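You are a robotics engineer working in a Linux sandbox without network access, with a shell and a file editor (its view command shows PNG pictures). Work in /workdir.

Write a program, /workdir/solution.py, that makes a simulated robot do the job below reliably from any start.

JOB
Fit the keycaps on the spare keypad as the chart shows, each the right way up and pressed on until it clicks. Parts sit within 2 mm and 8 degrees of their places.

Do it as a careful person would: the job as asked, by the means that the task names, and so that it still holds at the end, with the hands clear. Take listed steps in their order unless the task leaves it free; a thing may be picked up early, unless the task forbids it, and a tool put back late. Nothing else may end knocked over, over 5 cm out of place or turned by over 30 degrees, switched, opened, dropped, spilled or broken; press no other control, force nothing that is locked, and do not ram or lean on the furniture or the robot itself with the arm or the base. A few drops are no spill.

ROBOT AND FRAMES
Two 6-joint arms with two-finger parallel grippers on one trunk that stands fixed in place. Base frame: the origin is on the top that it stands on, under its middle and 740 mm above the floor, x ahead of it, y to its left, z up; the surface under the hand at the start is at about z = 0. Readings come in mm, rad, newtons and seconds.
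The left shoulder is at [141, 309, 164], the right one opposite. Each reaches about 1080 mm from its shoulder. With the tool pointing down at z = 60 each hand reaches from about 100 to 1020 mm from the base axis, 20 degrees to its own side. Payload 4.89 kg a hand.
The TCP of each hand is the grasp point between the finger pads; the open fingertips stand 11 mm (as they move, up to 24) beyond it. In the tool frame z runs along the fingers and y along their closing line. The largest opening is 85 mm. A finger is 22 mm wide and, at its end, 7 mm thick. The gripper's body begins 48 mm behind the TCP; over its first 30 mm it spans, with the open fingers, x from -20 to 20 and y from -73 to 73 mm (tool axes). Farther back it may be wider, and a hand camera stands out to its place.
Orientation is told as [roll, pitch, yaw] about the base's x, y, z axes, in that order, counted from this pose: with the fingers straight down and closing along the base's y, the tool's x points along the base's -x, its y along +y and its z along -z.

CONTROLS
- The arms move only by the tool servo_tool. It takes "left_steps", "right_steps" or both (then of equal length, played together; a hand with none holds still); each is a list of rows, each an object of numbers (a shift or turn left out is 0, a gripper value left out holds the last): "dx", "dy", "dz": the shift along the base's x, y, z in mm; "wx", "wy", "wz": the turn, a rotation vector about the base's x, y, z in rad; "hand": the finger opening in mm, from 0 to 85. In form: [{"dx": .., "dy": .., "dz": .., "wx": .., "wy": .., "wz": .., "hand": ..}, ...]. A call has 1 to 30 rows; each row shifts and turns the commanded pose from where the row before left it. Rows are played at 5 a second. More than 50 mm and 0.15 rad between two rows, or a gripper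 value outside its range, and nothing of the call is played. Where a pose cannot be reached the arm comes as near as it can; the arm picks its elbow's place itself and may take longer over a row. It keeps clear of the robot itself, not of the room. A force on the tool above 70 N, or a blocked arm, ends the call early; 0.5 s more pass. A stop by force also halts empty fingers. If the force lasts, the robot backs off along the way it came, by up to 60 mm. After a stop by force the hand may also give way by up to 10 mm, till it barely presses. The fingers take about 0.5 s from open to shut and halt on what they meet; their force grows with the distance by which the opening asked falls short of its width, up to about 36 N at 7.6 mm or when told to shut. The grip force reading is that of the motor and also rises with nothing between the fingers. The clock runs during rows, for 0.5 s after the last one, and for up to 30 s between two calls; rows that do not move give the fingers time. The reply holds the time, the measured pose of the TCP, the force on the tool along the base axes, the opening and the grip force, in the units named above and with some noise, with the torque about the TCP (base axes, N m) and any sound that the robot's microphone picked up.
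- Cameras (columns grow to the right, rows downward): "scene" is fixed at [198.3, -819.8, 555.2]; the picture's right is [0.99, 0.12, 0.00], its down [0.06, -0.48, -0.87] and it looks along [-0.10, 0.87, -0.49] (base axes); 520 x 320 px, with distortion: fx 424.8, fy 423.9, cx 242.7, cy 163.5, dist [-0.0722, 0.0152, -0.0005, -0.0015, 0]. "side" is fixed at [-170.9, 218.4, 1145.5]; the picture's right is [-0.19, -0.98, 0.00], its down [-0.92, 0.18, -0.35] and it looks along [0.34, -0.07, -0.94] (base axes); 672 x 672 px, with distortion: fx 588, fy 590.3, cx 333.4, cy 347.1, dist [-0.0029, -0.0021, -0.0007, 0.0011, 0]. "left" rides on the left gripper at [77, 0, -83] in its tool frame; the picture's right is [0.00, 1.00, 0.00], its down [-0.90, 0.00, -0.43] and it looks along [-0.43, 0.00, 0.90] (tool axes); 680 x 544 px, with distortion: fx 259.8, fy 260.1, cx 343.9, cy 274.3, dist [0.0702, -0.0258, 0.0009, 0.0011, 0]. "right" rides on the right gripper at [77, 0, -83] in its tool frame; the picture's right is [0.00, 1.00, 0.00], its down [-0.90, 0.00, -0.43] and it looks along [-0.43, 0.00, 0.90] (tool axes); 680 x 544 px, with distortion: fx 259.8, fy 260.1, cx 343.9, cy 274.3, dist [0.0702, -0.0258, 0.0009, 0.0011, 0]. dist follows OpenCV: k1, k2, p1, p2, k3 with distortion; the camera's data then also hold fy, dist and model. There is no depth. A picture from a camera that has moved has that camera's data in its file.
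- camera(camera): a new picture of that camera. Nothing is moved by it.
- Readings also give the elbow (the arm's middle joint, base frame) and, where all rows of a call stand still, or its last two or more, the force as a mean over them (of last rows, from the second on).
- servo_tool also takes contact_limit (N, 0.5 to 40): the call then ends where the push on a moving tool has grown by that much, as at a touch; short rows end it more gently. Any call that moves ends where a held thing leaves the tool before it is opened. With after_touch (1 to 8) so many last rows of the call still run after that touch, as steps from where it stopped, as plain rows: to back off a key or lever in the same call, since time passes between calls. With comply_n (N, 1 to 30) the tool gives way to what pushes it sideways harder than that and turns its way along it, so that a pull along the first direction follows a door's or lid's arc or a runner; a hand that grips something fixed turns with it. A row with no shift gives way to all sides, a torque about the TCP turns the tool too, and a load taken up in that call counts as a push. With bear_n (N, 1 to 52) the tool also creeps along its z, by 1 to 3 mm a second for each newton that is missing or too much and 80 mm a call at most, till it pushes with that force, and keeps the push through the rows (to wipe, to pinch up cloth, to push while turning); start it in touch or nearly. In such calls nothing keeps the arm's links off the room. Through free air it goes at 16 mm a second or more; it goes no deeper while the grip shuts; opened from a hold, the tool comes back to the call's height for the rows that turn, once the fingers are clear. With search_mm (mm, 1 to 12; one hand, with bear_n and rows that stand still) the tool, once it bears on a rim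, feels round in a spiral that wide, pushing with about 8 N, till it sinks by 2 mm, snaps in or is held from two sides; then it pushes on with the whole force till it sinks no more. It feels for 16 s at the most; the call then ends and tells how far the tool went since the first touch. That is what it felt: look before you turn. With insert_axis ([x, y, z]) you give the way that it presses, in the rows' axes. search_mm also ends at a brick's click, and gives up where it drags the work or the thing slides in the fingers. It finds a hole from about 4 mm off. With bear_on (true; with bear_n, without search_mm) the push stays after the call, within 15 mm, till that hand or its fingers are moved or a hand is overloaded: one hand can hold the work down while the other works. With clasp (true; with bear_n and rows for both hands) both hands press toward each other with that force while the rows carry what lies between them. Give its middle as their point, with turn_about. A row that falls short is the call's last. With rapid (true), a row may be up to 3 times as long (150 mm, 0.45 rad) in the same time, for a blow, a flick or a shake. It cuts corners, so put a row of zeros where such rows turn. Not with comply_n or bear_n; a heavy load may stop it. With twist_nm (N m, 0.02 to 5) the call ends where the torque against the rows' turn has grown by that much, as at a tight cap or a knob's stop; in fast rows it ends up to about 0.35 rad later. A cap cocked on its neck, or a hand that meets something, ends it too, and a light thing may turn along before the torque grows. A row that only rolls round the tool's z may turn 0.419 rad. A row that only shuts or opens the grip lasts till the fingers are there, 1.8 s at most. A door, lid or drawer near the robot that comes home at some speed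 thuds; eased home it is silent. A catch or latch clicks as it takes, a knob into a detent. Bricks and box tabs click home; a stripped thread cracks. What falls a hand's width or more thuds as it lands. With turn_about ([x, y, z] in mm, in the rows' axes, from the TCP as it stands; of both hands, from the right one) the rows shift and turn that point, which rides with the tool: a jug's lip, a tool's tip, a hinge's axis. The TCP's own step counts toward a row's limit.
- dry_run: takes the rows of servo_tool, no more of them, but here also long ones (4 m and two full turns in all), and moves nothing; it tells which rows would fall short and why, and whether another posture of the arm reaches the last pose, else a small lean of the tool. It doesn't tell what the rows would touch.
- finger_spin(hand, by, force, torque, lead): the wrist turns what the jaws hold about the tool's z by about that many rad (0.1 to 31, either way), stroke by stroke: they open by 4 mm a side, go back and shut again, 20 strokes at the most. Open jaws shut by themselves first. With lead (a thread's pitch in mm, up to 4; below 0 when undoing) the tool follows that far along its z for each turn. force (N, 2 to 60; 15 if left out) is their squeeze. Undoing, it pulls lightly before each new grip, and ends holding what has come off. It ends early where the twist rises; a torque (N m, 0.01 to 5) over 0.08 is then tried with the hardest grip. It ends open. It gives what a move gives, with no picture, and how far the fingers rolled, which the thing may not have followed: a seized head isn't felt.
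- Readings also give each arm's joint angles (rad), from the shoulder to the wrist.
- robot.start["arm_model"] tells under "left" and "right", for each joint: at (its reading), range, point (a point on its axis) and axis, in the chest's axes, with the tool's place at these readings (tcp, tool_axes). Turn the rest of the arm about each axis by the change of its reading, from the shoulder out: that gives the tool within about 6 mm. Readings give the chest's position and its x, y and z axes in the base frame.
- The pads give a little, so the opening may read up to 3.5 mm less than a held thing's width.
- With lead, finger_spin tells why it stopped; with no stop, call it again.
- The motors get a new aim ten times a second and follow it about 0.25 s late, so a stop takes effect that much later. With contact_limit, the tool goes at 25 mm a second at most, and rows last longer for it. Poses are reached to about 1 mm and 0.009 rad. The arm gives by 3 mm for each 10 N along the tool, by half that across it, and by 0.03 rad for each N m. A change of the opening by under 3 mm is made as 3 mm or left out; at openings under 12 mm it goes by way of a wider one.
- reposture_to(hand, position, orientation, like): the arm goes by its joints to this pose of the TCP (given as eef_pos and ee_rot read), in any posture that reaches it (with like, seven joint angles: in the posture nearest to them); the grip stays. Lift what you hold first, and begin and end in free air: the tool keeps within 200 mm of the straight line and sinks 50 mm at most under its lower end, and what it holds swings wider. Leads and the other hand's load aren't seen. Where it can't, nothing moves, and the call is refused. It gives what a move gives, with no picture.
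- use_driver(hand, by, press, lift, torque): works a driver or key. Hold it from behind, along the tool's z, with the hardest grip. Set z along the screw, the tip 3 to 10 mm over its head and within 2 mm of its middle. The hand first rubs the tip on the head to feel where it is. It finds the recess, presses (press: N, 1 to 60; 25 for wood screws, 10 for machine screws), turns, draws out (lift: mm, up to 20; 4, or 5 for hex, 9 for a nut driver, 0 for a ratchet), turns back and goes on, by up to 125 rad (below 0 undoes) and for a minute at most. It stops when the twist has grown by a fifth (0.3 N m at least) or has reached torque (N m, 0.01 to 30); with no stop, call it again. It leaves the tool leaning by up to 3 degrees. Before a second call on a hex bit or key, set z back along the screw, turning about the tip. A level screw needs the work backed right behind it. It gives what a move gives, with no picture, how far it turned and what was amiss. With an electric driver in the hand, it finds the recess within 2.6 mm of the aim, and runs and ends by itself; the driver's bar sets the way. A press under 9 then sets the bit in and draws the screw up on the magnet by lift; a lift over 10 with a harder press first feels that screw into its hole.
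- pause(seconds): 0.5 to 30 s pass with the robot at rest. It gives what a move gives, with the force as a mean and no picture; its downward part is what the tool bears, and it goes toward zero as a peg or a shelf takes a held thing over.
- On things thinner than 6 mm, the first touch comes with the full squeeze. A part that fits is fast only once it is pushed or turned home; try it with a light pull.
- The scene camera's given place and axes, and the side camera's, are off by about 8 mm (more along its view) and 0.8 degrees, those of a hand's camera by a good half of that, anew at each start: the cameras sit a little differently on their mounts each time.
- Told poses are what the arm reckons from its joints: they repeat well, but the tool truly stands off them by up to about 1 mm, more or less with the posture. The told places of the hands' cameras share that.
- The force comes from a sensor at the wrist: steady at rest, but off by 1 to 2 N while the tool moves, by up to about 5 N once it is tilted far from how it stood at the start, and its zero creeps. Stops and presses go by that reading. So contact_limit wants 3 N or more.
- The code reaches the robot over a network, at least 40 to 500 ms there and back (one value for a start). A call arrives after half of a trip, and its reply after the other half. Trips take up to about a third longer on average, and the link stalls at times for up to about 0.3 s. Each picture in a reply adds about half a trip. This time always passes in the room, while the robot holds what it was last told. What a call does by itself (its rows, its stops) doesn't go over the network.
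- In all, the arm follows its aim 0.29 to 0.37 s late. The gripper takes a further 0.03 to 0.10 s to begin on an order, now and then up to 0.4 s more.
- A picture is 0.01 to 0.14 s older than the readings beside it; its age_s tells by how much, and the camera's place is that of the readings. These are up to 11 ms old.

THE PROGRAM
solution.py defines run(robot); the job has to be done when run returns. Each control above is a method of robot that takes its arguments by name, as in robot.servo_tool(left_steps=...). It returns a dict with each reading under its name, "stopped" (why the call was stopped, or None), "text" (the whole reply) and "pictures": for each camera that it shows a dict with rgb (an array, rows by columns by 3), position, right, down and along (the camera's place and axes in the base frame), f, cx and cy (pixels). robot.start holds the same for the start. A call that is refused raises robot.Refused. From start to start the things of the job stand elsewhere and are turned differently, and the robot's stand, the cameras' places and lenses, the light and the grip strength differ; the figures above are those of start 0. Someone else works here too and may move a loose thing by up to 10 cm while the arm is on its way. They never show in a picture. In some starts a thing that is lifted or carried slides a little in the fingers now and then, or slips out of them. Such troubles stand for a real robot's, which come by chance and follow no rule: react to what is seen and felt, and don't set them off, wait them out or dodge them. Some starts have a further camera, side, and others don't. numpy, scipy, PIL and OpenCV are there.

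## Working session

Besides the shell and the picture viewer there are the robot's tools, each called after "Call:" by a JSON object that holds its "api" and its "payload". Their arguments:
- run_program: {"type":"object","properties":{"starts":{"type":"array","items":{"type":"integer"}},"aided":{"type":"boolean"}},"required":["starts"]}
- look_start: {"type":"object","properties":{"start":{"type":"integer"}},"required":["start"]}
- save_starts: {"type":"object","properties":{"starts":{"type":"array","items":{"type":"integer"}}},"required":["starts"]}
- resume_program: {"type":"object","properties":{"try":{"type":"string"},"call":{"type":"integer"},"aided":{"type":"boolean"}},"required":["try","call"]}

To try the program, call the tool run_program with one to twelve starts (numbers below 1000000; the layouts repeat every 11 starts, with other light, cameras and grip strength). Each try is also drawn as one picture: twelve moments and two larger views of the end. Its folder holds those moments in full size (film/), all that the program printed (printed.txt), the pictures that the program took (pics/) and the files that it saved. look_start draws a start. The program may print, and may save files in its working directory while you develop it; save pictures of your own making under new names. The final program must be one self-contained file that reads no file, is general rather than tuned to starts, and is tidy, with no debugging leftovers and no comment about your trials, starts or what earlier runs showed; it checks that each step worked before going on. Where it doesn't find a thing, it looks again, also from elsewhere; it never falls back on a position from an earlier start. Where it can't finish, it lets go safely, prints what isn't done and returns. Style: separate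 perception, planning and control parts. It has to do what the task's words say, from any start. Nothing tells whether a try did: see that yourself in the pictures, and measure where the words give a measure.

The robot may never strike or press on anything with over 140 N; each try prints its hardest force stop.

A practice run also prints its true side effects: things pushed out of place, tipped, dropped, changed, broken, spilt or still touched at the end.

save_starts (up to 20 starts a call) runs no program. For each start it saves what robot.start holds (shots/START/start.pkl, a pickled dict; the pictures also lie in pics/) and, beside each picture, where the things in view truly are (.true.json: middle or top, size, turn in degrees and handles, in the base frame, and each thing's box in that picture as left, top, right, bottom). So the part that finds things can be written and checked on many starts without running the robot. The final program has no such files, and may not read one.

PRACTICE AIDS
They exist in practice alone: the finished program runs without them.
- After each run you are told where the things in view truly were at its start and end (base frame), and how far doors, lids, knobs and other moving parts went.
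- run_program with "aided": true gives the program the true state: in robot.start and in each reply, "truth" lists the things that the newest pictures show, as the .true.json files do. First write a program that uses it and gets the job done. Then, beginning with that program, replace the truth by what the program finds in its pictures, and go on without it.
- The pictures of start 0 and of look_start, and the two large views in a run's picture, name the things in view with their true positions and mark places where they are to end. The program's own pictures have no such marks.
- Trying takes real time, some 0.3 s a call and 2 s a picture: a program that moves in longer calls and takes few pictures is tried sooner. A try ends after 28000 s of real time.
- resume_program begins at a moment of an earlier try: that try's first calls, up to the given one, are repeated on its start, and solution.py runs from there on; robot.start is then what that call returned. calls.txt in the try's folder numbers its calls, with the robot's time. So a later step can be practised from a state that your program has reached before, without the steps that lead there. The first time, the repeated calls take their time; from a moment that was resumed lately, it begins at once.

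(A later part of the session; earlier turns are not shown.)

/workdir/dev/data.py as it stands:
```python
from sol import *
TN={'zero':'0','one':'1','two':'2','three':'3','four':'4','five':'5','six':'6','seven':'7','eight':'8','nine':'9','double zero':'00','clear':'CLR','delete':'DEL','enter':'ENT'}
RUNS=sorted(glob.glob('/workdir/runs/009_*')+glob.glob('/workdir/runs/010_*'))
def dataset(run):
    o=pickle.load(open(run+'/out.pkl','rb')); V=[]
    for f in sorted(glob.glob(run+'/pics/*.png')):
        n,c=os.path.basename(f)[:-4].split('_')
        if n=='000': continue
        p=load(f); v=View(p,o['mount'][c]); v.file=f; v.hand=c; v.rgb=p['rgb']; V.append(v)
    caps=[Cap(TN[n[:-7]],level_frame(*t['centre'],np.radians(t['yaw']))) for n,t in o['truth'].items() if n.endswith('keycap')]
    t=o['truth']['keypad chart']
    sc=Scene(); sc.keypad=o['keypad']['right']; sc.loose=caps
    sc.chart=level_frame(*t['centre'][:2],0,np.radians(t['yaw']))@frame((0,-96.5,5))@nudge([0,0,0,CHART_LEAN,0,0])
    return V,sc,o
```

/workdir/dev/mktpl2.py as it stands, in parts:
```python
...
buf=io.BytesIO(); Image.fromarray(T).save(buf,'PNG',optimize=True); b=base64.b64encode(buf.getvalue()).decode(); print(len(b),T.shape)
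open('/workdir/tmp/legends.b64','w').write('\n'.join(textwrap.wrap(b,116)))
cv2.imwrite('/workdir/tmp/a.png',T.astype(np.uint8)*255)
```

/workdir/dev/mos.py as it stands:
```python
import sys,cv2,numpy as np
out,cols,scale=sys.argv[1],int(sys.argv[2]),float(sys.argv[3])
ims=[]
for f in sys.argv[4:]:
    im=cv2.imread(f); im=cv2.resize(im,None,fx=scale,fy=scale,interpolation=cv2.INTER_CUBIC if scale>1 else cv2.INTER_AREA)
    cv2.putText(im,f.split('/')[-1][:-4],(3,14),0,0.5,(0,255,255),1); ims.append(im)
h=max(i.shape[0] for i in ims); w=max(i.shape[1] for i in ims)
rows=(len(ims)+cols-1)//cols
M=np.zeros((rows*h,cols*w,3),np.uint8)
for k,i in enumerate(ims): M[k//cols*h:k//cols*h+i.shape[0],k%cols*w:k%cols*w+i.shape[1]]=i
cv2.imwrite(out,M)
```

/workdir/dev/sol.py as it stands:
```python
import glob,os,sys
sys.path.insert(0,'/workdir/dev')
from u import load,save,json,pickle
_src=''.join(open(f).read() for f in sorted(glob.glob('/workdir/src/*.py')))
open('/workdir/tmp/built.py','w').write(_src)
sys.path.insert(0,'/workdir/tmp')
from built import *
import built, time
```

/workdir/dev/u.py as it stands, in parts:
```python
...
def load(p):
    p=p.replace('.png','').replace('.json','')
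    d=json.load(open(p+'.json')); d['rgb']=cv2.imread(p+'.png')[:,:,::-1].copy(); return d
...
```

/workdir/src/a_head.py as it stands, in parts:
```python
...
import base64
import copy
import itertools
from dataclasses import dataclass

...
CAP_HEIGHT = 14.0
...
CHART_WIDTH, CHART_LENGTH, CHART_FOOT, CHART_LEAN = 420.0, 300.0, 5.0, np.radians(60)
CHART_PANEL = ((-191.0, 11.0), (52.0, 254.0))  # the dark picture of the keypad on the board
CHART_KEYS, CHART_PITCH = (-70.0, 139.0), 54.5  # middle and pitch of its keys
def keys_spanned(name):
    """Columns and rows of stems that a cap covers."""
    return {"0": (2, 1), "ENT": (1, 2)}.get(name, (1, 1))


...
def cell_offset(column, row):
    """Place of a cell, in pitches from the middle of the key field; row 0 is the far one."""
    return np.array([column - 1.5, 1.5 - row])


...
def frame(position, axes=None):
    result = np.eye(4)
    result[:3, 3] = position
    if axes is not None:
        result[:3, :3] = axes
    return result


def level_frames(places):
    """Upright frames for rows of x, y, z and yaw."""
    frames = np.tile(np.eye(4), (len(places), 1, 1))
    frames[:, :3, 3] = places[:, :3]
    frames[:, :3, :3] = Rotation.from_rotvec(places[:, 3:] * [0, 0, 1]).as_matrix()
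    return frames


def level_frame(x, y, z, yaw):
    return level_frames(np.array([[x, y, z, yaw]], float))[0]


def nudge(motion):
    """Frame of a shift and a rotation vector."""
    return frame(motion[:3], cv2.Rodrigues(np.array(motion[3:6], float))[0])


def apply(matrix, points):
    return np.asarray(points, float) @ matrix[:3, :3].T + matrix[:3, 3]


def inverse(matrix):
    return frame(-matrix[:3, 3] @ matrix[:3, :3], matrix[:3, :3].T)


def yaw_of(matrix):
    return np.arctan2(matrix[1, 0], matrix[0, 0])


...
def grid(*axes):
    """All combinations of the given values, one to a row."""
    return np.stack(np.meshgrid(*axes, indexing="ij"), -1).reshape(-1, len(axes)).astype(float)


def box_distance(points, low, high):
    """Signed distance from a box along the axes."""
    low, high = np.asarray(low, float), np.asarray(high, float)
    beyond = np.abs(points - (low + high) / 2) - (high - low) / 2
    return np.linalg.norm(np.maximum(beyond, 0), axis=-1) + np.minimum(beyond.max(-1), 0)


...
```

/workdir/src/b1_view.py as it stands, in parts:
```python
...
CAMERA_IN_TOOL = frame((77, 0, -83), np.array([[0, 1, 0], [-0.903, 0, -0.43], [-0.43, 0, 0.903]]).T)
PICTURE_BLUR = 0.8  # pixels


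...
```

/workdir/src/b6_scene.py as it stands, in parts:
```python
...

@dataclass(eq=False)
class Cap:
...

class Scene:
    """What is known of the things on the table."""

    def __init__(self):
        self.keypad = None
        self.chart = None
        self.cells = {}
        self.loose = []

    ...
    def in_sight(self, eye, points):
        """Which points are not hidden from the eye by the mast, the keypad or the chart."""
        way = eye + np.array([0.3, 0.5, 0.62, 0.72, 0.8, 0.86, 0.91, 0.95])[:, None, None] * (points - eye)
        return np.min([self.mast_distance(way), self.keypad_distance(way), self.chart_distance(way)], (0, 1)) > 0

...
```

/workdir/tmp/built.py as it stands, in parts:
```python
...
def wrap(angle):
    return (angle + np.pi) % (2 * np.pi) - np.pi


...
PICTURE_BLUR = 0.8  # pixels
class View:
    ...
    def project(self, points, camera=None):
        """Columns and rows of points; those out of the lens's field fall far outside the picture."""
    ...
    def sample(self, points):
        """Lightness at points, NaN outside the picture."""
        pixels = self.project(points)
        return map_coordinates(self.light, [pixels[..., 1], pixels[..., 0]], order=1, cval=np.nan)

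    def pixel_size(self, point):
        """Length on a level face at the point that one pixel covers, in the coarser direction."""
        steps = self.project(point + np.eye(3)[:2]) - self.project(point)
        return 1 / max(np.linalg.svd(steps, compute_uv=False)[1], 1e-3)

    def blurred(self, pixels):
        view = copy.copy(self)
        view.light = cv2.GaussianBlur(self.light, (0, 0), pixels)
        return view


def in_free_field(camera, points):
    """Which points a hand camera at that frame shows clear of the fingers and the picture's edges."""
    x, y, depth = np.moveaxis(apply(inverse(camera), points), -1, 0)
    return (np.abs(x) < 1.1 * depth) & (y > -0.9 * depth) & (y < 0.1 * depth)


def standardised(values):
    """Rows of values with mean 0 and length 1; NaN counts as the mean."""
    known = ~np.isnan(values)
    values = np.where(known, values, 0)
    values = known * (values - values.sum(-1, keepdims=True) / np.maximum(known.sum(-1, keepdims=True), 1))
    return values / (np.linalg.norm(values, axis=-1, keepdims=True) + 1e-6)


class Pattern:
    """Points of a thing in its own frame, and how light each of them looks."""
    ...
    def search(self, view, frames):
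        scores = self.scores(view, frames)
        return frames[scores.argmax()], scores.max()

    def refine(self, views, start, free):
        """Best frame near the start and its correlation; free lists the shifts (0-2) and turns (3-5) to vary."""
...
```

View /workdir/tmp/a.png

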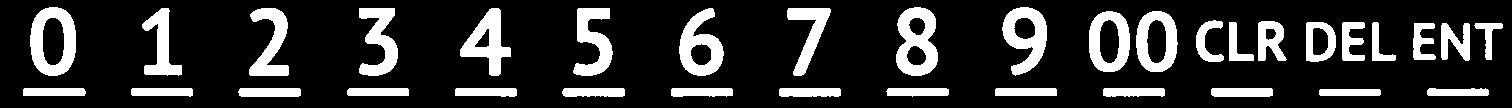

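```bash
cd /workdir; python3 - <<'E'
b=open('tmp/legends.b64').read()
open('src/b2_legends.py','w').write('''# ---- The legends ----

# One-bit PNG of the legends side by side, in the order of NAMES: 18 mm square each, 6 pixels to the mm.
LEGEND_SHEET = """
'''+b+'''
"""
LEGENDS = dict(zip(NAMES, np.hsplit(
    cv2.imdecode(np.frombuffer(base64.b64decode(LEGEND_SHEET), np.uint8), cv2.IMREAD_GRAYSCALE) / 255.0, len(NAMES))))
DARK_LEGENDS = ("DEL", "ENT")


def legend_shades(name, places, blur):
    """How light the top of a cap looks at places (x, y) when it is blurred by that many mm."""
    picture = cv2.GaussianBlur(LEGENDS[name], (0, 0), 6 * blur, borderType=cv2.BORDER_CONSTANT)
    ink = map_coordinates(picture, [53.5 - 6 * places[..., 1], 53.5 + 6 * places[..., 0]], order=1)
    return -ink if name in DARK_LEGENDS else ink


@functools.cache
def legend_pattern(name, blur, scale=1.0, height=CAP_HEIGHT / 2):
    axis = np.linspace(-8.4, 8.4, 33 if blur < 0.6 else 22)
    places = grid(axis, axis)
    return Pattern(np.column_stack([places * scale, np.full(len(places), height)]), legend_shades(name, places, blur))


def pattern_as_seen(name, view, point):
    return legend_pattern(name, round(min(PICTURE_BLUR * view.pixel_size(point), 1.5), 1))


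''')
s=open('src/a_head.py').read()
s=s.replace("import copy\n","import copy\nimport functools\n")
open('src/a_head.py','w').write(s)
E
cat > src/b4_chart.py <<'E'
# ---- The chart ----

CHART_BOARD = frame((0, 0, CHART_FOOT)) @ nudge([0, 0, 0, CHART_LEAN, 0, 0])


def chart_pattern(spacing):
    """The light board with its dark panel, in an upright frame at the middle of its foot."""
    places = grid(np.arange(-204, 205, spacing), np.arange(5, CHART_LENGTH - 4, spacing), [0])
    paper = box_distance(places[:, :2], *CHART_PANEL) > 0
    return Pattern(apply(CHART_BOARD, places), paper)


def find_chart(view):
    """Frame of the chart's board (x along its foot, y up its face), and the score."""
    frames = level_frames(grid(np.arange(200, 520, 14), np.arange(-350, 300, 14), [0], np.radians(np.arange(-130, -45, 6))))
    foot, _ = chart_pattern(25).search(view.blurred(6), frames)
    for blur in (5, 2):
        foot, score = chart_pattern(6).refine([view.blurred(blur)], foot, (0, 1, 5))
    return foot @ CHART_BOARD, score


def read_chart(view, board):
    """Column and row of the middle of each cap, and the score of the worst-read legend."""
    shifts = grid(np.arange(-6, 7, 1.5), np.arange(-6, 7, 1.5))

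    def score(name, cell):
        middle = np.array(CHART_KEYS) + CHART_PITCH * cell_offset(*cell)
        frames = board @ level_frames(np.column_stack([middle + shifts, np.zeros((len(shifts), 2))]))
        return max(legend_pattern(name, 0.6, scale, 0.0).search(view, frames)[1] for scale in (2.2, 2.35, 2.5))

    cells, scores, free = {}, [], set(itertools.product(range(4), range(4)))
    small = [name for name in NAMES if keys_spanned(name) == (1, 1)]
    for name in (name for name in NAMES if name not in small):
        step = np.array(keys_spanned(name)) - 1
        pairs = [(cell, tuple(cell + step)) for cell in sorted(free) if tuple(cell + step) in free]
        best, pair = max((score(name, np.mean(pair, 0)), pair) for pair in pairs)
        cells[name] = tuple(np.mean(pair, 0))
        scores.append(best)
        free -= set(pair)
    free = sorted(free)
    table = np.array([[score(name, cell) for cell in free] for name in small])
    rows, columns = linear_sum_assignment(-table)
    cells.update({small[row]: free[column] for row, column in zip(rows, columns)})
    return cells, min(*scores, *table[rows, columns])


E
cat > src/b5_caps.py <<'E'
# ---- The loose caps ----

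TABLE_LOW, TABLE_HIGH = np.array([-70.0, -560.0]), np.array([480.0, 520.0])  # where caps are sought
DISC = np.array([place for place in grid(range(-9, 10), range(-9, 10)) if np.hypot(*place) < 9.1])
TRIALS = [(name, yaw) for name in NAMES for yaw in np.radians(np.arange(0, 360, 15))]
TRIAL_SHADES = standardised(np.array([legend_shades(name, DISC @ level_frame(0, 0, 0, yaw)[:2, :2], 1.0)
                                      for name, yaw in TRIALS])).astype(np.float32)


@dataclass(eq=False)
class Cap:
    """A loose cap: the frame is at its middle, and grain is the pixel size with which it was seen."""
    name: str
    frame: np.ndarray
    score: float = 1.0
    grain: float = 0.0


def legend_spots(view, scene):
    """Places on the table that look like a legend, each with its scores for all names and turns."""
    xs, ys = (np.arange(low, high) for low, high in zip(TABLE_LOW, TABLE_HIGH))
    points = grid(xs, ys, [CAP_HEIGHT]).reshape(len(xs), len(ys), 3)
    light = cv2.GaussianBlur(np.nan_to_num(view.sample(points)), (0, 0), 0.6)
    detail = cv2.GaussianBlur(np.abs(light - cv2.GaussianBlur(light, (0, 0), 2.5)), (0, 0), 3)
    rows, columns = np.nonzero(detail[9:-9, 9:-9] > 1.2 + 0.015 * light[9:-9, 9:-9])
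    places = np.column_stack([rows, columns]) + 9
    found = points[tuple(places.T)]
    places = places[apply(inverse(view.frame), found)[:, 2] < 420]
    places = places[scene.in_sight(view.frame[:3, 3], points[tuple(places.T)])]

    def scores(chosen):
        around = chosen[:, None] + DISC.astype(int)
        return standardised(light[around[..., 0], around[..., 1]]).astype(np.float32) @ TRIAL_SHADES.T

    best = np.zeros(light.shape, np.float32)
    for chunk in np.array_split(places, 1 + len(places) // 10_000):
        best[tuple(chunk.T)] = scores(chunk).max(1, initial=0)
    peaks = np.argwhere((best > 0.62) & (best == cv2.dilate(best, np.ones((17, 17)))))
    return zip(points[tuple(peaks.T)], scores(peaks))


def find_caps(view, scene):
    """The caps that stand upright on the table."""
    caps = []
    for top, scores in legend_spots(view, scene):
        readings = []
        for index in np.argsort(-scores)[:12]:
            name, yaw = TRIALS[index]
            if scores[index] > scores.max() - 0.12 and name not in [cap.name for cap in readings]:
                start = level_frame(*top[:2], CAP_HEIGHT / 2, yaw)
                found, score = pattern_as_seen(name, view, top).refine([view], start, (0, 1, 5))
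                readings.append(Cap(name, found, score, view.pixel_size(top)))
        caps.append(max(readings, key=lambda cap: cap.score))
    return [cap for cap in caps if cap.score > 0.6]


E
python3 - <<'E'
s=open('/workdir/src/b6_scene.py').read()
a=s.index("@dataclass"); b=s.index("class Scene")
open('/workdir/src/b6_scene.py','w').write(s[:a]+s[b:])
E
cat > tmp/t.py <<'E'
import sys; sys.path.insert(0,'dev')
from data import *
for run in RUNS:
    V,sc,o=dataset(run); v=V[0]; v.frame=v.told
    t=time.time(); b,s=find_chart(v); t1=time.time()-t; cells,w=read_chart(v,b); d=inverse(sc.chart)@b
    print(run[-10:],b[:3,3]-sc.chart[:3,3],np.degrees(yaw_of(b)-yaw_of(sc.chart)).round(1),round(s,2),round(w,2),round(t1,1),round(time.time()-t,1),' '.join(f'{n}:{c[0]:g},{c[1]:g}' for n,c in sorted(cells.items())))
E
python3 tmp/t.py
```

```text
009_start2 [ 1.71 -1.2   0.  ] -0.7 0.74 0.88 0.3 1.5 0:0.5,3 00:2,3 1:0,2 2:1,2 3:2,2 4:0,1 5:1,1 6:2,1 7:0,0 8:1,0 9:2,0 CLR:3,0 DEL:3,1 ENT:3,2.5
009_start5 [ 6.16 -5.58  0.  ] 2.6 0.76 0.88 0.2 1.4 0:0.5,3 00:2,3 1:0,2 2:1,2 3:2,2 4:0,1 5:1,1 6:2,1 7:0,0 8:1,0 9:2,0 CLR:3,0 DEL:3,1 ENT:3,2.5
10_start10 [-6.98  4.66  0.  ] 1.3 0.72 0.86 0.3 1.4 0:0.5,3 00:2,3 1:0,2 2:1,2 3:2,2 4:0,1 5:1,1 6:2,1 7:0,0 8:1,0 9:2,0 CLR:3,0 DEL:3,1 ENT:3,2.5
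10_start11 [10.74 -8.56  0.  ] 1.7 0.77 0.88 0.2 1.4 0:0.5,3 00:2,3 1:0,2 2:1,2 3:2,2 4:0,1 5:1,1 6:2,1 7:0,0 8:1,0 9:2,0 CLR:3,0 DEL:3,1 ENT:3,2.5
10_start12 [-3.9   4.62  0.  ] 2.2 0.73 0.88 0.2 1.3 0:0.5,3 00:2,3 1:0,2 2:1,2 3:2,2 4:0,1 5:1,1 6:2,1 7:0,0 8:1,0 9:2,0 CLR:3,0 DEL:3,1 ENT:3,2.5
10_start14 [-0.41  0.95  0.  ] -0.1 0.75 0.91 0.2 1.4 0:0.5,3 00:2,3 1:0,2 2:1,2 3:2,2 4:0,1 5:1,1 6:2,1 7:0,0 8:1,0 9:2,0 CLR:3,0 DEL:3,1 ENT:3,2.5
10_start15 [ 0.39 -1.46 -0.  ] 0.2 0.72 0.86 0.2 1.4 0:0.5,3 00:2,3 1:0,2 2:1,2 3:2,2 4:0,1 5:1,1 6:2,1 7:0,0 8:1,0 9:2,0 CLR:3,0 DEL:3,1 ENT:3,2.5
10_start17 [-5.7   0.55  0.  ] 0.5 0.71 0.85 0.2 1.4 0:0.5,3 00:2,3 1:0,2 2:1,2 3:2,2 4:0,1 5:1,1 6:2,1 7:0,0 8:1,0 9:2,0 CLR:3,0 DEL:3,1 ENT:3,2.5
10_start18 [-4.03 -2.02  0.  ] 0.2 0.74 0.84 0.2 1.4 0:0.5,3 00:2,3 1:0,2 2:1,2 3:2,2 4:0,1 5:1,1 6:2,1 7:0,0 8:1,0 9:2,0 CLR:3,0 DEL:3,1 ENT:3,2.5
10_start19 [4.79 0.66 0.  ] 1.0 0.73 0.91 0.2 1.4 0:0.5,3 00:2,3 1:0,2 2:1,2 3:2,2 4:0,1 5:1,1 6:2,1 7:0,0 8:1,0 9:2,0 CLR:3,0 DEL:3,1 ENT:3,2.5
010_start9 [-0.23 -4.22 -0.  ] 1.3 0.77 0.93 0.2 1.4 0:0.5,3 00:2,3 1:0,2 2:1,2 3:2,2 4:0,1 5:1,1 6:2,1 7:0,0 8:1,0 9:2,0 CLR:3,0 DEL:3,1 ENT:3,2.5
```

```bash
cd /workdir; cat > tmp/t.py <<'E'
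import sys; sys.path.insert(0,'dev')
from data import *
R=[]
for run in RUNS:
    V,sc,o=dataset(run); v=V[0]
    b,s=find_chart(v); print(run[-10:],b[:3,3]-sc.chart[:3,3],np.degrees(yaw_of(b)-yaw_of(sc.chart)).round(1),round(s,2))
    for v in V[1:]:
        t=time.time(); C=find_caps(v,sc); dt=time.time()-t
        for c in C:
            m=min(sc.loose,key=lambda k:np.linalg.norm((k.frame-c.frame)[:2,3])); d=(c.frame-m.frame)[:2,3]
            R.append((v.file,'det',c.name,m.name,c.score,c.grain,*d,np.degrees(wrap(yaw_of(c.frame)-yaw_of(m.frame))),dt,c.frame[:2,3],bool(in_free_field(v.frame,c.frame[:3,3]+[0,0,7]))))
        for m in sc.loose:
            top=m.frame[:3,3]+[0,0,7]
            if in_free_field(v.frame,top) and sc.in_sight(v.frame[:3,3],top[None])[0] and not any(np.linalg.norm((c.frame-m.frame)[:2,3])<8 for c in C):
                R.append((v.file,'miss','',m.name,0,v.pixel_size(top),0,0,0,dt,m.frame[:2,3],v.project(top)))
pickle.dump(R,open('tmp/det.pkl','wb'))
E
time python3 tmp/t.py; cat > tmp/t2.py <<'E'
import pickle,numpy as np
np.set_printoptions(precision=2,suppress=True,linewidth=200)
R=pickle.load(open('tmp/det.pkl','rb'))
print('time',np.mean([r[9] for r in R]),max(r[9] for r in R))
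for lo,hi in ((0,.6),(.6,.8),(.8,1),(1,1.2),(1.2,1.5),(1.5,2),(2,99)):
    S=[r for r in R if lo<=r[5]<hi]; D=[r for r in S if r[1]=='det']; near=[r for r in D if np.hypot(r[6],r[7])<8]; ok=[r for r in near if r[2]==r[3] and abs(r[8])<15]; bad=[r for r in near if not(r[2]==r[3] and abs(r[8])<15)]; fp=[r for r in D if np.hypot(r[6],r[7])>=8]
    q=lambda L:np.percentile([r[4] for r in L],[0,5,50,95,100]) if L else None
    print(lo,hi,'ok',len(ok),q(ok),'wrong',len(bad),q(bad),'false',len(fp),q(fp),'miss',len(S)-len(D),'err',np.std([r[6:9] for r in ok],0))
E
python3 tmp/t2.py
```

```text
Still running in the background as job /tmp/bash_jobs.1000/f56f5e5e8433 (pid 2330).
```

```bash
cd /workdir; J=/tmp/bash_jobs.1000/f56f5e5e8433; cat $J/rc 2>/dev/null; cat $J/stdout | tail -40; cat $J/stderr | tail; ps aux | grep python | head
```

```text
agent     2358  0.0  0.0   4320  2620 ?        S    21:21   0:00 grep python
```

```bash
cd /workdir; kill -- -$(cat /tmp/bash_jobs.1000/f56f5e5e8433/pid); cat > tmp/t3.py <<'E'
import sys; sys.path.insert(0,'dev')
from data import *
import cProfile,pstats
V,sc,o=dataset(RUNS[0])
pr=cProfile.Profile(); pr.enable()
for v in V[1:12]:
    t=time.time(); n=len(list(legend_spots(v,sc))); t1=time.time()-t; C=find_caps(v,sc); print(v.file[-14:],n,len(C),round(t1,2),round(time.time()-t-t1,2),[(c.name,round(c.score,2)) for c in C if c.score>0.7])
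pr.disable(); pstats.Stats(pr).sort_stats('cumtime').print_stats(18)
E
timeout 200 python3 tmp/t3.py | cut -c1-260
```

```text
/018_right.png 50 45 1.06 2.87 [('6', np.float64(0.99)), ('9', np.float64(0.98)), ('1', np.float64(0.99)), ('8', np.float64(0.99)), ('8', np.float64(0.86)), ('8', np.float64(0.85)), ('8', np.float64(0.83)), ('CLR', np.float64(0.99)), ('3', np.float64(0.99)), (
/021_right.png 46 35 1.1 3.28 [('6', np.float64(0.99)), ('8', np.float64(0.99)), ('8', np.float64(0.74)), ('8', np.float64(0.71)), ('8', np.float64(0.78)), ('CLR', np.float64(0.98)), ('5', np.float64(0.99)), ('0', np.float64(0.99)), ('ENT', np.float64(0.98)), 
/025_right.png 33 19 0.97 2.57 [('6', np.float64(1.0)), ('1', np.float64(0.71)), ('8', np.float64(0.97)), ('CLR', np.float64(0.97)), ('1', np.float64(0.8)), ('8', np.float64(0.84)), ('DEL', np.float64(0.76)), ('8', np.float64(0.71))]
/029_right.png 57 42 0.84 3.06 [('3', np.float64(0.78)), ('ENT', np.float64(0.79)), ('9', np.float64(0.73)), ('8', np.float64(0.75)), ('DEL', np.float64(0.71)), ('00', np.float64(0.98)), ('7', np.float64(0.98)), ('2', np.float64(0.72)), ('ENT', np.float64(0.75
/035_right.png 33 26 0.72 2.31 [('8', np.float64(0.86)), ('6', np.float64(0.99)), ('9', np.float64(0.99)), ('ENT', np.float64(0.76)), ('DEL', np.float64(0.97)), ('1', np.float64(0.81)), ('8', np.float64(0.72)), ('8', np.float64(0.74)), ('DEL', np.float64(0.78)
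/039_right.png 39 33 0.9 2.0 [('ENT', np.float64(0.8)), ('ENT', np.float64(0.76)), ('6', np.float64(0.99)), ('1', np.float64(0.95)), ('DEL', np.float64(0.73)), ('ENT', np.float64(0.81)), ('8', np.float64(0.95)), ('CLR', np.float64(0.96)), ('ENT', np.float64(0.
/043_right.png 44 39 0.73 2.28 [('00', np.float64(0.98)), ('DEL', np.float64(0.7)), ('1', np.float64(0.84)), ('1', np.float64(0.99)), ('8', np.float64(0.99)), ('CLR', np.float64(0.99)), ('3', np.float64(0.99)), ('8', np.float64(0.8)), ('0', np.float64(0.99)), 
/046_right.png 63 53 1.01 3.27 [('00', np.float64(0.99)), ('7', np.float64(0.99)), ('7', np.float64(0.72)), ('1', np.float64(0.77)), ('1', np.float64(0.82)), ('6', np.float64(0.99)), ('9', np.float64(1.0)), ('1', np.float64(0.76)), ('8', np.float64(0.83)), ('8
/050_right.png 67 60 1.05 3.57 [('5', np.float64(0.78)), ('1', np.float64(0.89)), ('1', np.float64(0.84)), ('3', np.float64(0.76)), ('3', np.float64(0.83)), ('1', np.float64(0.86)), ('1', np.float64(0.88)), ('7', np.float64(0.84)), ('1', np.float64(0.7)), ('1'
/054_right.png 37 24 0.71 2.48 [('1', np.float64(0.71)), ('DEL', np.float64(0.77)), ('1', np.float64(0.86)), ('1', np.float64(0.8)), ('1', np.float64(0.81)), ('DEL', np.float64(0.73)), ('8', np.float64(0.99)), ('CLR', np.float64(0.98)), ('3', np.float64(0.96))
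/057_right.png 25 9 0.52 1.71 [('1', np.float64(0.73)), ('8', np.float64(1.0)), ('CLR', np.float64(0.99)), ('1', np.float64(0.73)), ('0', np.float64(1.0)), ('4', np.float64(0.99))]
         14593153 function calls (14572282 primitive calls) in 38.995 seconds

   Ordered by: cumulative time
   List reduced from 286 to 18 due to restriction <18>

   ncalls  tottime  percall  cumtime  percall filename:lineno(function)
       11    0.064    0.006   29.398    2.673 /workdir/tmp/built.py:482(find_caps)
     2059    0.017    0.000   19.537    0.009 /workdir/tmp/built.py:238(refine)
       22    0.259    0.012   18.563    0.844 /workdir/tmp/built.py:459(legend_spots)
    85128    0.338    0.000   12.648    0.000 /workdir/tmp/built.py:245(misfit)
       22    0.250    0.011    9.483    0.431 /workdir/tmp/built.py:534(in_sight)
    85150    0.156    0.000    8.845    0.000 /workdir/tmp/built.py:187(sample)
```

```bash
cd /workdir; python3 - <<'E'
s=open('src/b5_caps.py').read()
a=s.index("def legend_spots")
s=s[:a]+'''def table_grid(spacing):
    return grid(*(np.arange(low, high, spacing) for low, high in zip(TABLE_LOW, TABLE_HIGH)), [CAP_HEIGHT])


def legible(camera, points, limit):
    """Which points of the table a camera at that frame shows with pixels under about the limit, in mm."""
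    distance = np.linalg.norm(points - camera[:3, 3], axis=-1)
    depth = (points - camera[:3, 3]) @ camera[:3, 2]
    return depth**2 < limit * FOCAL_LENGTH * np.minimum(camera[2, 3] - points[..., 2], depth * depth / distance * 1.3)


def legend_spots(view, scene):
    """Places on the table that look like a legend, each with its scores for all names and turns."""
    def usable(points):
        return (view.project(points)[:, 1] < FINGERTIP_ROW) & legible(view.frame, points, 1.7)

    coarse = table_grid(20)
    coarse = coarse[usable(coarse) & ~np.isnan(view.sample(coarse))]
    if len(coarse) == 0:
        return []
    xs, ys = (np.arange(values.min() - 30, values.max() + 30) for values in coarse.T[:2])
    points = grid(xs, ys, [CAP_HEIGHT]).reshape(len(xs), len(ys), 3)
    light = cv2.GaussianBlur(np.nan_to_num(view.sample(points)), (0, 0), 0.6)
    detail = cv2.GaussianBlur(np.abs(light - cv2.GaussianBlur(light, (0, 0), 2.5)), (0, 0), 3)
    places = np.argwhere(detail[9:-9, 9:-9] > 0.8 + 0.015 * light[9:-9, 9:-9]) + 9
    places = places[usable(points[tuple(places.T)])]

    def scores(chosen):
        around = chosen[:, None] + DISC.astype(int)
        return standardised(light[around[..., 0], around[..., 1]]).astype(np.float32) @ TRIAL_SHADES.T

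    best = np.zeros(light.shape, np.float32)
    for chunk in np.array_split(places, 1 + len(places) // 10_000):
        best[tuple(chunk.T)] = scores(chunk).max(1, initial=0)
    peaks = np.argwhere((best > 0.76) & (best == cv2.dilate(best, np.ones((17, 17)))))
    peaks = peaks[scene.in_sight(view.frame[:3, 3], points[tuple(peaks.T)])]
    return zip(points[tuple(peaks.T)], scores(peaks))


def find_caps(view, scene):
    """The caps that stand upright on the table."""
    caps = []
    for top, scores in legend_spots(view, scene):
        readings = []
        for index in np.argsort(-scores)[:8]:
            name, yaw = TRIALS[index]
            if scores[index] > scores.max() - 0.08 and name not in [cap.name for cap in readings]:
                start = level_frame(*top[:2], CAP_HEIGHT / 2, yaw)
                found, score = pattern_as_seen(name, view, top).refine([view], start, (0, 1, 5))
                readings.append(Cap(name, found, score, view.pixel_size(top)))
        caps.append(max(readings, key=lambda cap: cap.score))
        caps[-1].coarse = scores.max()
    return [cap for cap in caps if cap.score > 0.6]


'''
open('src/b5_caps.py','w').write(s)
s=open('src/b1_view.py').read()
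s=s.replace("PICTURE_BLUR = 0.8  # pixels\n","FOCAL_LENGTH, PICTURE_BLUR, FINGERTIP_ROW = 260.0, 0.8, 315  # pixels\n")
open('src/b1_view.py','w').write(s)
s=open('tmp/t.py').read()
s=s.replace("bool(in_free_field(v.frame,c.frame[:3,3]+[0,0,7]))","c.coarse").replace("for v in V[1:]:","for v in V[1::2]:")
open('tmp/t.py','w').write(s)
s=open('tmp/t2.py').read()
s+="    if ok: print('      coarse',np.percentile([r[11] for r in ok],[0,1,5,50]))\n"
open('tmp/t2.py','w').write(s)
E
export OMP_NUM_THREADS=1 OPENBLAS_NUM_THREADS=1; time timeout 500 python3 tmp/t.py; python3 tmp/t2.py
```

```text
009_start2 [-0.49  2.63  0.  ] -0.9 0.75
009_start5 [ 3.58 -0.14 -0.  ] 2.2 0.76
10_start10 [ 3.54 -2.24  0.  ] 1.9 0.72
10_start11 [ 1.95 -1.    0.  ] 1.6 0.76
10_start12 [ 1.4  -1.34 -0.  ] 1.9 0.74
10_start14 [3.43 2.39 0.  ] 1.0 0.74
10_start15 [ 2.88 -0.36 -0.  ] 1.7 0.73
10_start17 [0.09 3.22 0.  ] -0.1 0.73
10_start18 [4.81 2.24 0.  ] 1.6 0.72
10_start19 [ 2.05 -1.07  0.  ] 1.7 0.72
010_start9 [ 3.25 -0.36 -0.  ] 1.6 0.77Traceback (most recent call last):
  File "<stdin>", line 66, in <module>
FileNotFoundError: [Errno 2] No such file or directory: 'tmp/t2.py'

real	1m10.108s
user	1m9.072s
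sys	0m0.801s
python3.13: can't open file '/workdir/tmp/t2.py': [Errno 2] No such file or directory
```

```bash
cd /workdir; cat > tmp/t2.py <<'E'
import pickle,numpy as np
np.set_printoptions(precision=2,suppress=True,linewidth=200)
R=pickle.load(open('tmp/det.pkl','rb'))
print('time',np.mean([r[9] for r in R]),max(r[9] for r in R))
for lo,hi in ((0,.6),(.6,.8),(.8,1),(1,1.2),(1.2,1.5),(1.5,2),(2,99)):
    S=[r for r in R if lo<=r[5]<hi]; D=[r for r in S if r[1]=='det']; near=[r for r in D if np.hypot(r[6],r[7])<8]; ok=[r for r in near if r[2]==r[3] and abs(r[8])<15]; bad=[r for r in near if not(r[2]==r[3] and abs(r[8])<15)]; fp=[r for r in D if np.hypot(r[6],r[7])>=8]
    q=lambda L:np.percentile([r[4] for r in L],[0,5,50,95,100]) if L else None
    print(lo,hi,'ok',len(ok),q(ok),'wrong',len(bad),q(bad),'false',len(fp),q(fp),'miss',len(S)-len(D),'err',np.std([r[6:9] for r in ok],0) if ok else 0)
    if ok: print('      coarse',np.percentile([r[11] for r in ok],[0,1,5,50]))
for r in R:
    if (r[1]=='miss' and r[5]<1.2) or (r[1]=='det' and r[4]>0.88 and (np.hypot(r[6],r[7])>=8 or r[2]!=r[3])) or (r[1]=='det' and r[4]<0.92 and np.hypot(r[6],r[7])<8 and r[5]<1.2): print(r[0][14:],r[1:4],round(r[4],2),round(r[5],2),r[10],np.round(r[11],2))
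E
python3 tmp/t2.py | cut -c1-200 | head -90
```

```text
time 0.37919477433687004 0.9259207248687744
0 0.6 ok 191 [0.89 0.98 0.99 1.   1.  ] wrong 4 [0.81 0.82 0.89 0.9  0.9 ] false 28 [0.6  0.61 0.67 0.91 0.99] miss 2 err [0.5  0.51 0.33]
      coarse [0.79 0.82 0.85 0.91]
0.6 0.8 ok 156 [0.93 0.95 0.98 1.   1.  ] wrong 2 [0.68 0.68 0.75 0.82 0.82] false 66 [0.61 0.69 0.75 0.8  0.98] miss 2 err [0.46 0.52 0.37]
      coarse [0.76 0.8  0.84 0.92]
0.8 1 ok 175 [0.91 0.95 0.98 0.99 1.  ] wrong 4 [0.68 0.68 0.69 0.71 0.71] false 40 [0.65 0.73 0.81 0.85 0.86] miss 2 err [0.59 0.67 0.42]
      coarse [0.79 0.84 0.88 0.94]
1 1.2 ok 100 [0.89 0.95 0.98 0.99 0.99] wrong 2 [0.74 0.75 0.8  0.85 0.86] false 66 [0.72 0.73 0.81 0.85 0.98] miss 0 err [0.7  0.94 0.48]
      coarse [0.76 0.87 0.89 0.95]
1.2 1.5 ok 60 [0.9  0.92 0.96 0.99 0.99] wrong 1 [0.85 0.85 0.85 0.85 0.85] false 9 [0.68 0.72 0.81 0.97 0.98] miss 2 err [0.73 0.95 0.52]
      coarse [0.8  0.85 0.91 0.94]
1.5 2 ok 31 [0.89 0.9  0.95 0.99 0.99] wrong 1 [0.83 0.83 0.83 0.83 0.83] false 5 [0.75 0.75 0.82 0.82 0.83] miss 2 err [0.93 1.28 0.79]
      coarse [0.86 0.87 0.89 0.94]
2 99 ok 0 None wrong 0 None false 0 None miss 0 err 0
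009_start2/pics/057_right.png ('det', '8', '8') 0.88 0.52 [99.48 85.41] 0.86
009_start2/pics/179_left.png ('det', '9', '6') 0.81 0.43 [  67.32 -113.43] 0.78
009_start5/pics/159_left.png ('det', '9', '6') 0.86 1.17 [ 12.75 156.39] 0.9
009_start5/pics/166_left.png ('det', '2', '2') 0.92 0.81 [  29.68 -311.65] 0.79
010_start10/pics/018_right.png ('det', 'ENT', 'ENT') 0.96 1.42 [ 245.56 -148.39] 0.9
010_start10/pics/052_right.png ('det', 'ENT', 'ENT') 0.96 1.0 [ 245.28 -148.89] 0.91
010_start10/pics/052_right.png ('miss', '', 'ENT') 0 0.95 [ 164. -171.] [307.31 240.21]
010_start10/pics/074_right.png ('miss', '', '6') 0 0.67 [42. 69.] [354.86 287.34]
010_start10/pics/100_right.png ('det', 'ENT', 'ENT') 0.99 0.42 [ 163.02 -186.84] 0.88
010_start10/pics/100_right.png ('miss', '', 'ENT') 0 0.44 [ 164. -171.] [379.62 117.1 ]
010_start10/pics/153_left.png ('det', '4', '4') 0.91 0.93 [83.83 91.42] 0.88
010_start10/pics/153_left.png ('det', '4', 'CLR') 0.68 0.77 [142.85 114.34] 0.79
010_start11/pics/018_right.png ('det', '1', '1') 0.98 1.49 [217.21 266.23] 0.96
010_start11/pics/070_right.png ('det', '1', '1') 0.99 0.6 [217.85 265.8 ] 0.93
010_start11/pics/070_right.png ('miss', '', '1') 0 0.72 [153. 265.] [179.92 262.1 ]
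010_start11/pics/086_right.png ('det', '1', '1') 0.98 0.75 [218.14 265.85] 0.93
010_start11/pics/116_right.png ('det', '6', '9') 0.82 0.68 [  89.84 -129.85] 0.82
010_start12/pics/066_right.png ('det', '0', '0') 0.9 0.4 [230.2 144. ] 0.89
010_start12/pics/153_left.png ('det', '9', '00') 0.71 0.99 [ 141.65 -144.75] 0.77
010_start14/pics/042_right.png ('det', '5', 'CLR') 0.68 0.81 [38.03 78.23] 0.76
010_start14/pics/146_left.png ('det', '9', '9') 0.89 0.56 [ 98.02 -84.13] 0.79
010_start15/pics/042_right.png ('miss', '', '6') 0 0.8 [ 9. 74.] [575.12 157.73]
010_start15/pics/086_right.png ('det', '8', '7') 0.69 0.83 [ 63.3  -81.46] 0.78
010_start15/pics/176_left.png ('det', '9', '6') 0.9 0.45 [ 4.78 74.95] 0.91
010_start17/pics/140_left.png ('det', '3', 'ENT') 0.74 1.02 [ 143.05 -149.94] 0.76
010_start18/pics/018_right.png ('det', '9', '9') 0.95 1.42 [ 232.14 -148.39] 0.95
010_start18/pics/049_right.png ('det', '9', '9') 0.98 1.04 [ 231.21 -148.32] 0.96
010_start18/pics/102_right.png ('det', '9', '9') 0.98 0.71 [ 230.72 -149.06] 0.91
010_start18/pics/102_right.png ('miss', '', '9') 0 0.54 [ 286. -164.] [308.41 193.37]
010_start18/pics/157_left.png ('det', '8', '8') 0.89 1.01 [ 80.62 236.41] 0.76
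010_start19/pics/143_left.png ('det', '4', '8') 0.7 0.98 [ 85.9  227.64] 0.78
```

```bash
cd /workdir; python3 - <<'E'
s=open('src/b4_chart.py').read()
s=s.replace('''def chart_pattern(spacing):
    """The light board with its dark panel, in an upright frame at the middle of its foot."""
    places = grid(np.arange(-204, 205, spacing), np.arange(5, CHART_LENGTH - 4, spacing), [0])
    paper = box_distance(places[:, :2], *CHART_PANEL) > 0
    return Pattern(apply(CHART_BOARD, places), paper)
''','''def chart_pattern(spacing, band):
    """The light board and its dark panel within a band about their border, from the middle of the board's foot."""
    places = grid(np.arange(-204, 205, spacing), np.arange(5, CHART_LENGTH - 4, spacing), [0])
    outside = box_distance(places[:, :2], *CHART_PANEL)
    return Pattern(apply(CHART_BOARD, places[np.abs(outside) < band]), ndtr(outside[np.abs(outside) < band] / 2))
''')
s=s.replace('''    foot, _ = chart_pattern(25).search(view.blurred(6), frames)
    for blur in (5, 2):
        foot, score = chart_pattern(6).refine([view.blurred(blur)], foot, (0, 1, 5))
''','''    foot, _ = chart_pattern(25, 200).search(view.blurred(6), frames)
    for blur, spacing, band in ((5, 6, 200), (1.5, 2, 6.5)):
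        foot, score = chart_pattern(spacing, band).refine([view.blurred(blur)], foot, (0, 1, 5))
''')
open('src/b4_chart.py','w').write(s)
E
cat > tmp/t3.py <<'E'
import sys; sys.path.insert(0,'dev')
from data import *
P=[]
for run in RUNS:
    V,sc,o=dataset(run); v=V[0]
    b,s=find_chart(v); print(run[-10:],(inverse(sc.chart)@b)[:3,3],np.degrees(yaw_of(b)-yaw_of(sc.chart)).round(1),round(s,2))
    g=grid(np.arange(310,-10,-0.5),np.arange(-220,220,0.5)); P.append(np.nan_to_num(v.sample(apply(sc.chart,np.c_[g[:,1],g[:,0],0*g[:,0]]))).reshape(640,880))
A=np.median(P,0); cv2.imwrite('tmp/b.png',A.astype(np.uint8))
u=np.arange(-220,220,0.5); vv=np.arange(310,-10,-0.5)
for r in (150,300,500):
    g=np.abs(np.gradient(A[r-20:r+20].mean(0))); print([u[np.argmax(g*(np.abs(u-c)<8))] for c in (-210,-191,52,210)])
for c in (100,300,500):
    g=np.abs(np.gradient(A[:,c-20:c+20].mean(1))); print([vv[np.argmax(g*(np.abs(vv-k)<5))] for k in (0,11,254,300)])
E
python3 tmp/t3.py; python3 dev/mos.py tmp/a.png 3 0.9 runs/009_start2/pics/179_left.png runs/010_start15/pics/176_left.png runs/010_start10/pics/074_right.png
```

```text
009_start2 [-1.05  0.4  -0.69] -0.3 0.95
009_start5 [-2.89  0.67 -1.15] 0.5 0.98
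10_start10 [-1.87  1.05 -1.82] -0.0 0.98
10_start11 [-1.6   0.27 -0.47] 0.2 0.99
10_start12 [-0.37  0.35 -0.61] 0.9 0.99
10_start14 [-3.93  1.72 -2.97] -0.0 0.97
10_start15 [-1.24  1.26 -2.18] 0.7 0.98
10_start17 [-1.57  0.85 -1.46] 0.3 0.96
10_start18 [-2.27  2.79 -4.83] 1.0 0.95
10_start19 [-0.99  0.75 -1.3 ] 0.6 0.98
010_start9 [-2.41  1.09 -1.89] 0.1 0.98
[np.float64(-211.5), np.float64(-193.5), np.float64(50.5), np.float64(209.0)]
[np.float64(-211.0), np.float64(-194.0), np.float64(51.0), np.float64(209.0)]
[np.float64(-211.0), np.float64(-194.0), np.float64(51.0), np.float64(210.0)]
[np.float64(1.5), np.float64(12.0), np.float64(256.0), np.float64(301.5)]
[np.float64(0.0), np.float64(12.5), np.float64(255.5), np.float64(300.0)]
[np.float64(1.0), np.float64(12.5), np.float64(256.0), np.float64(297.0)]
```

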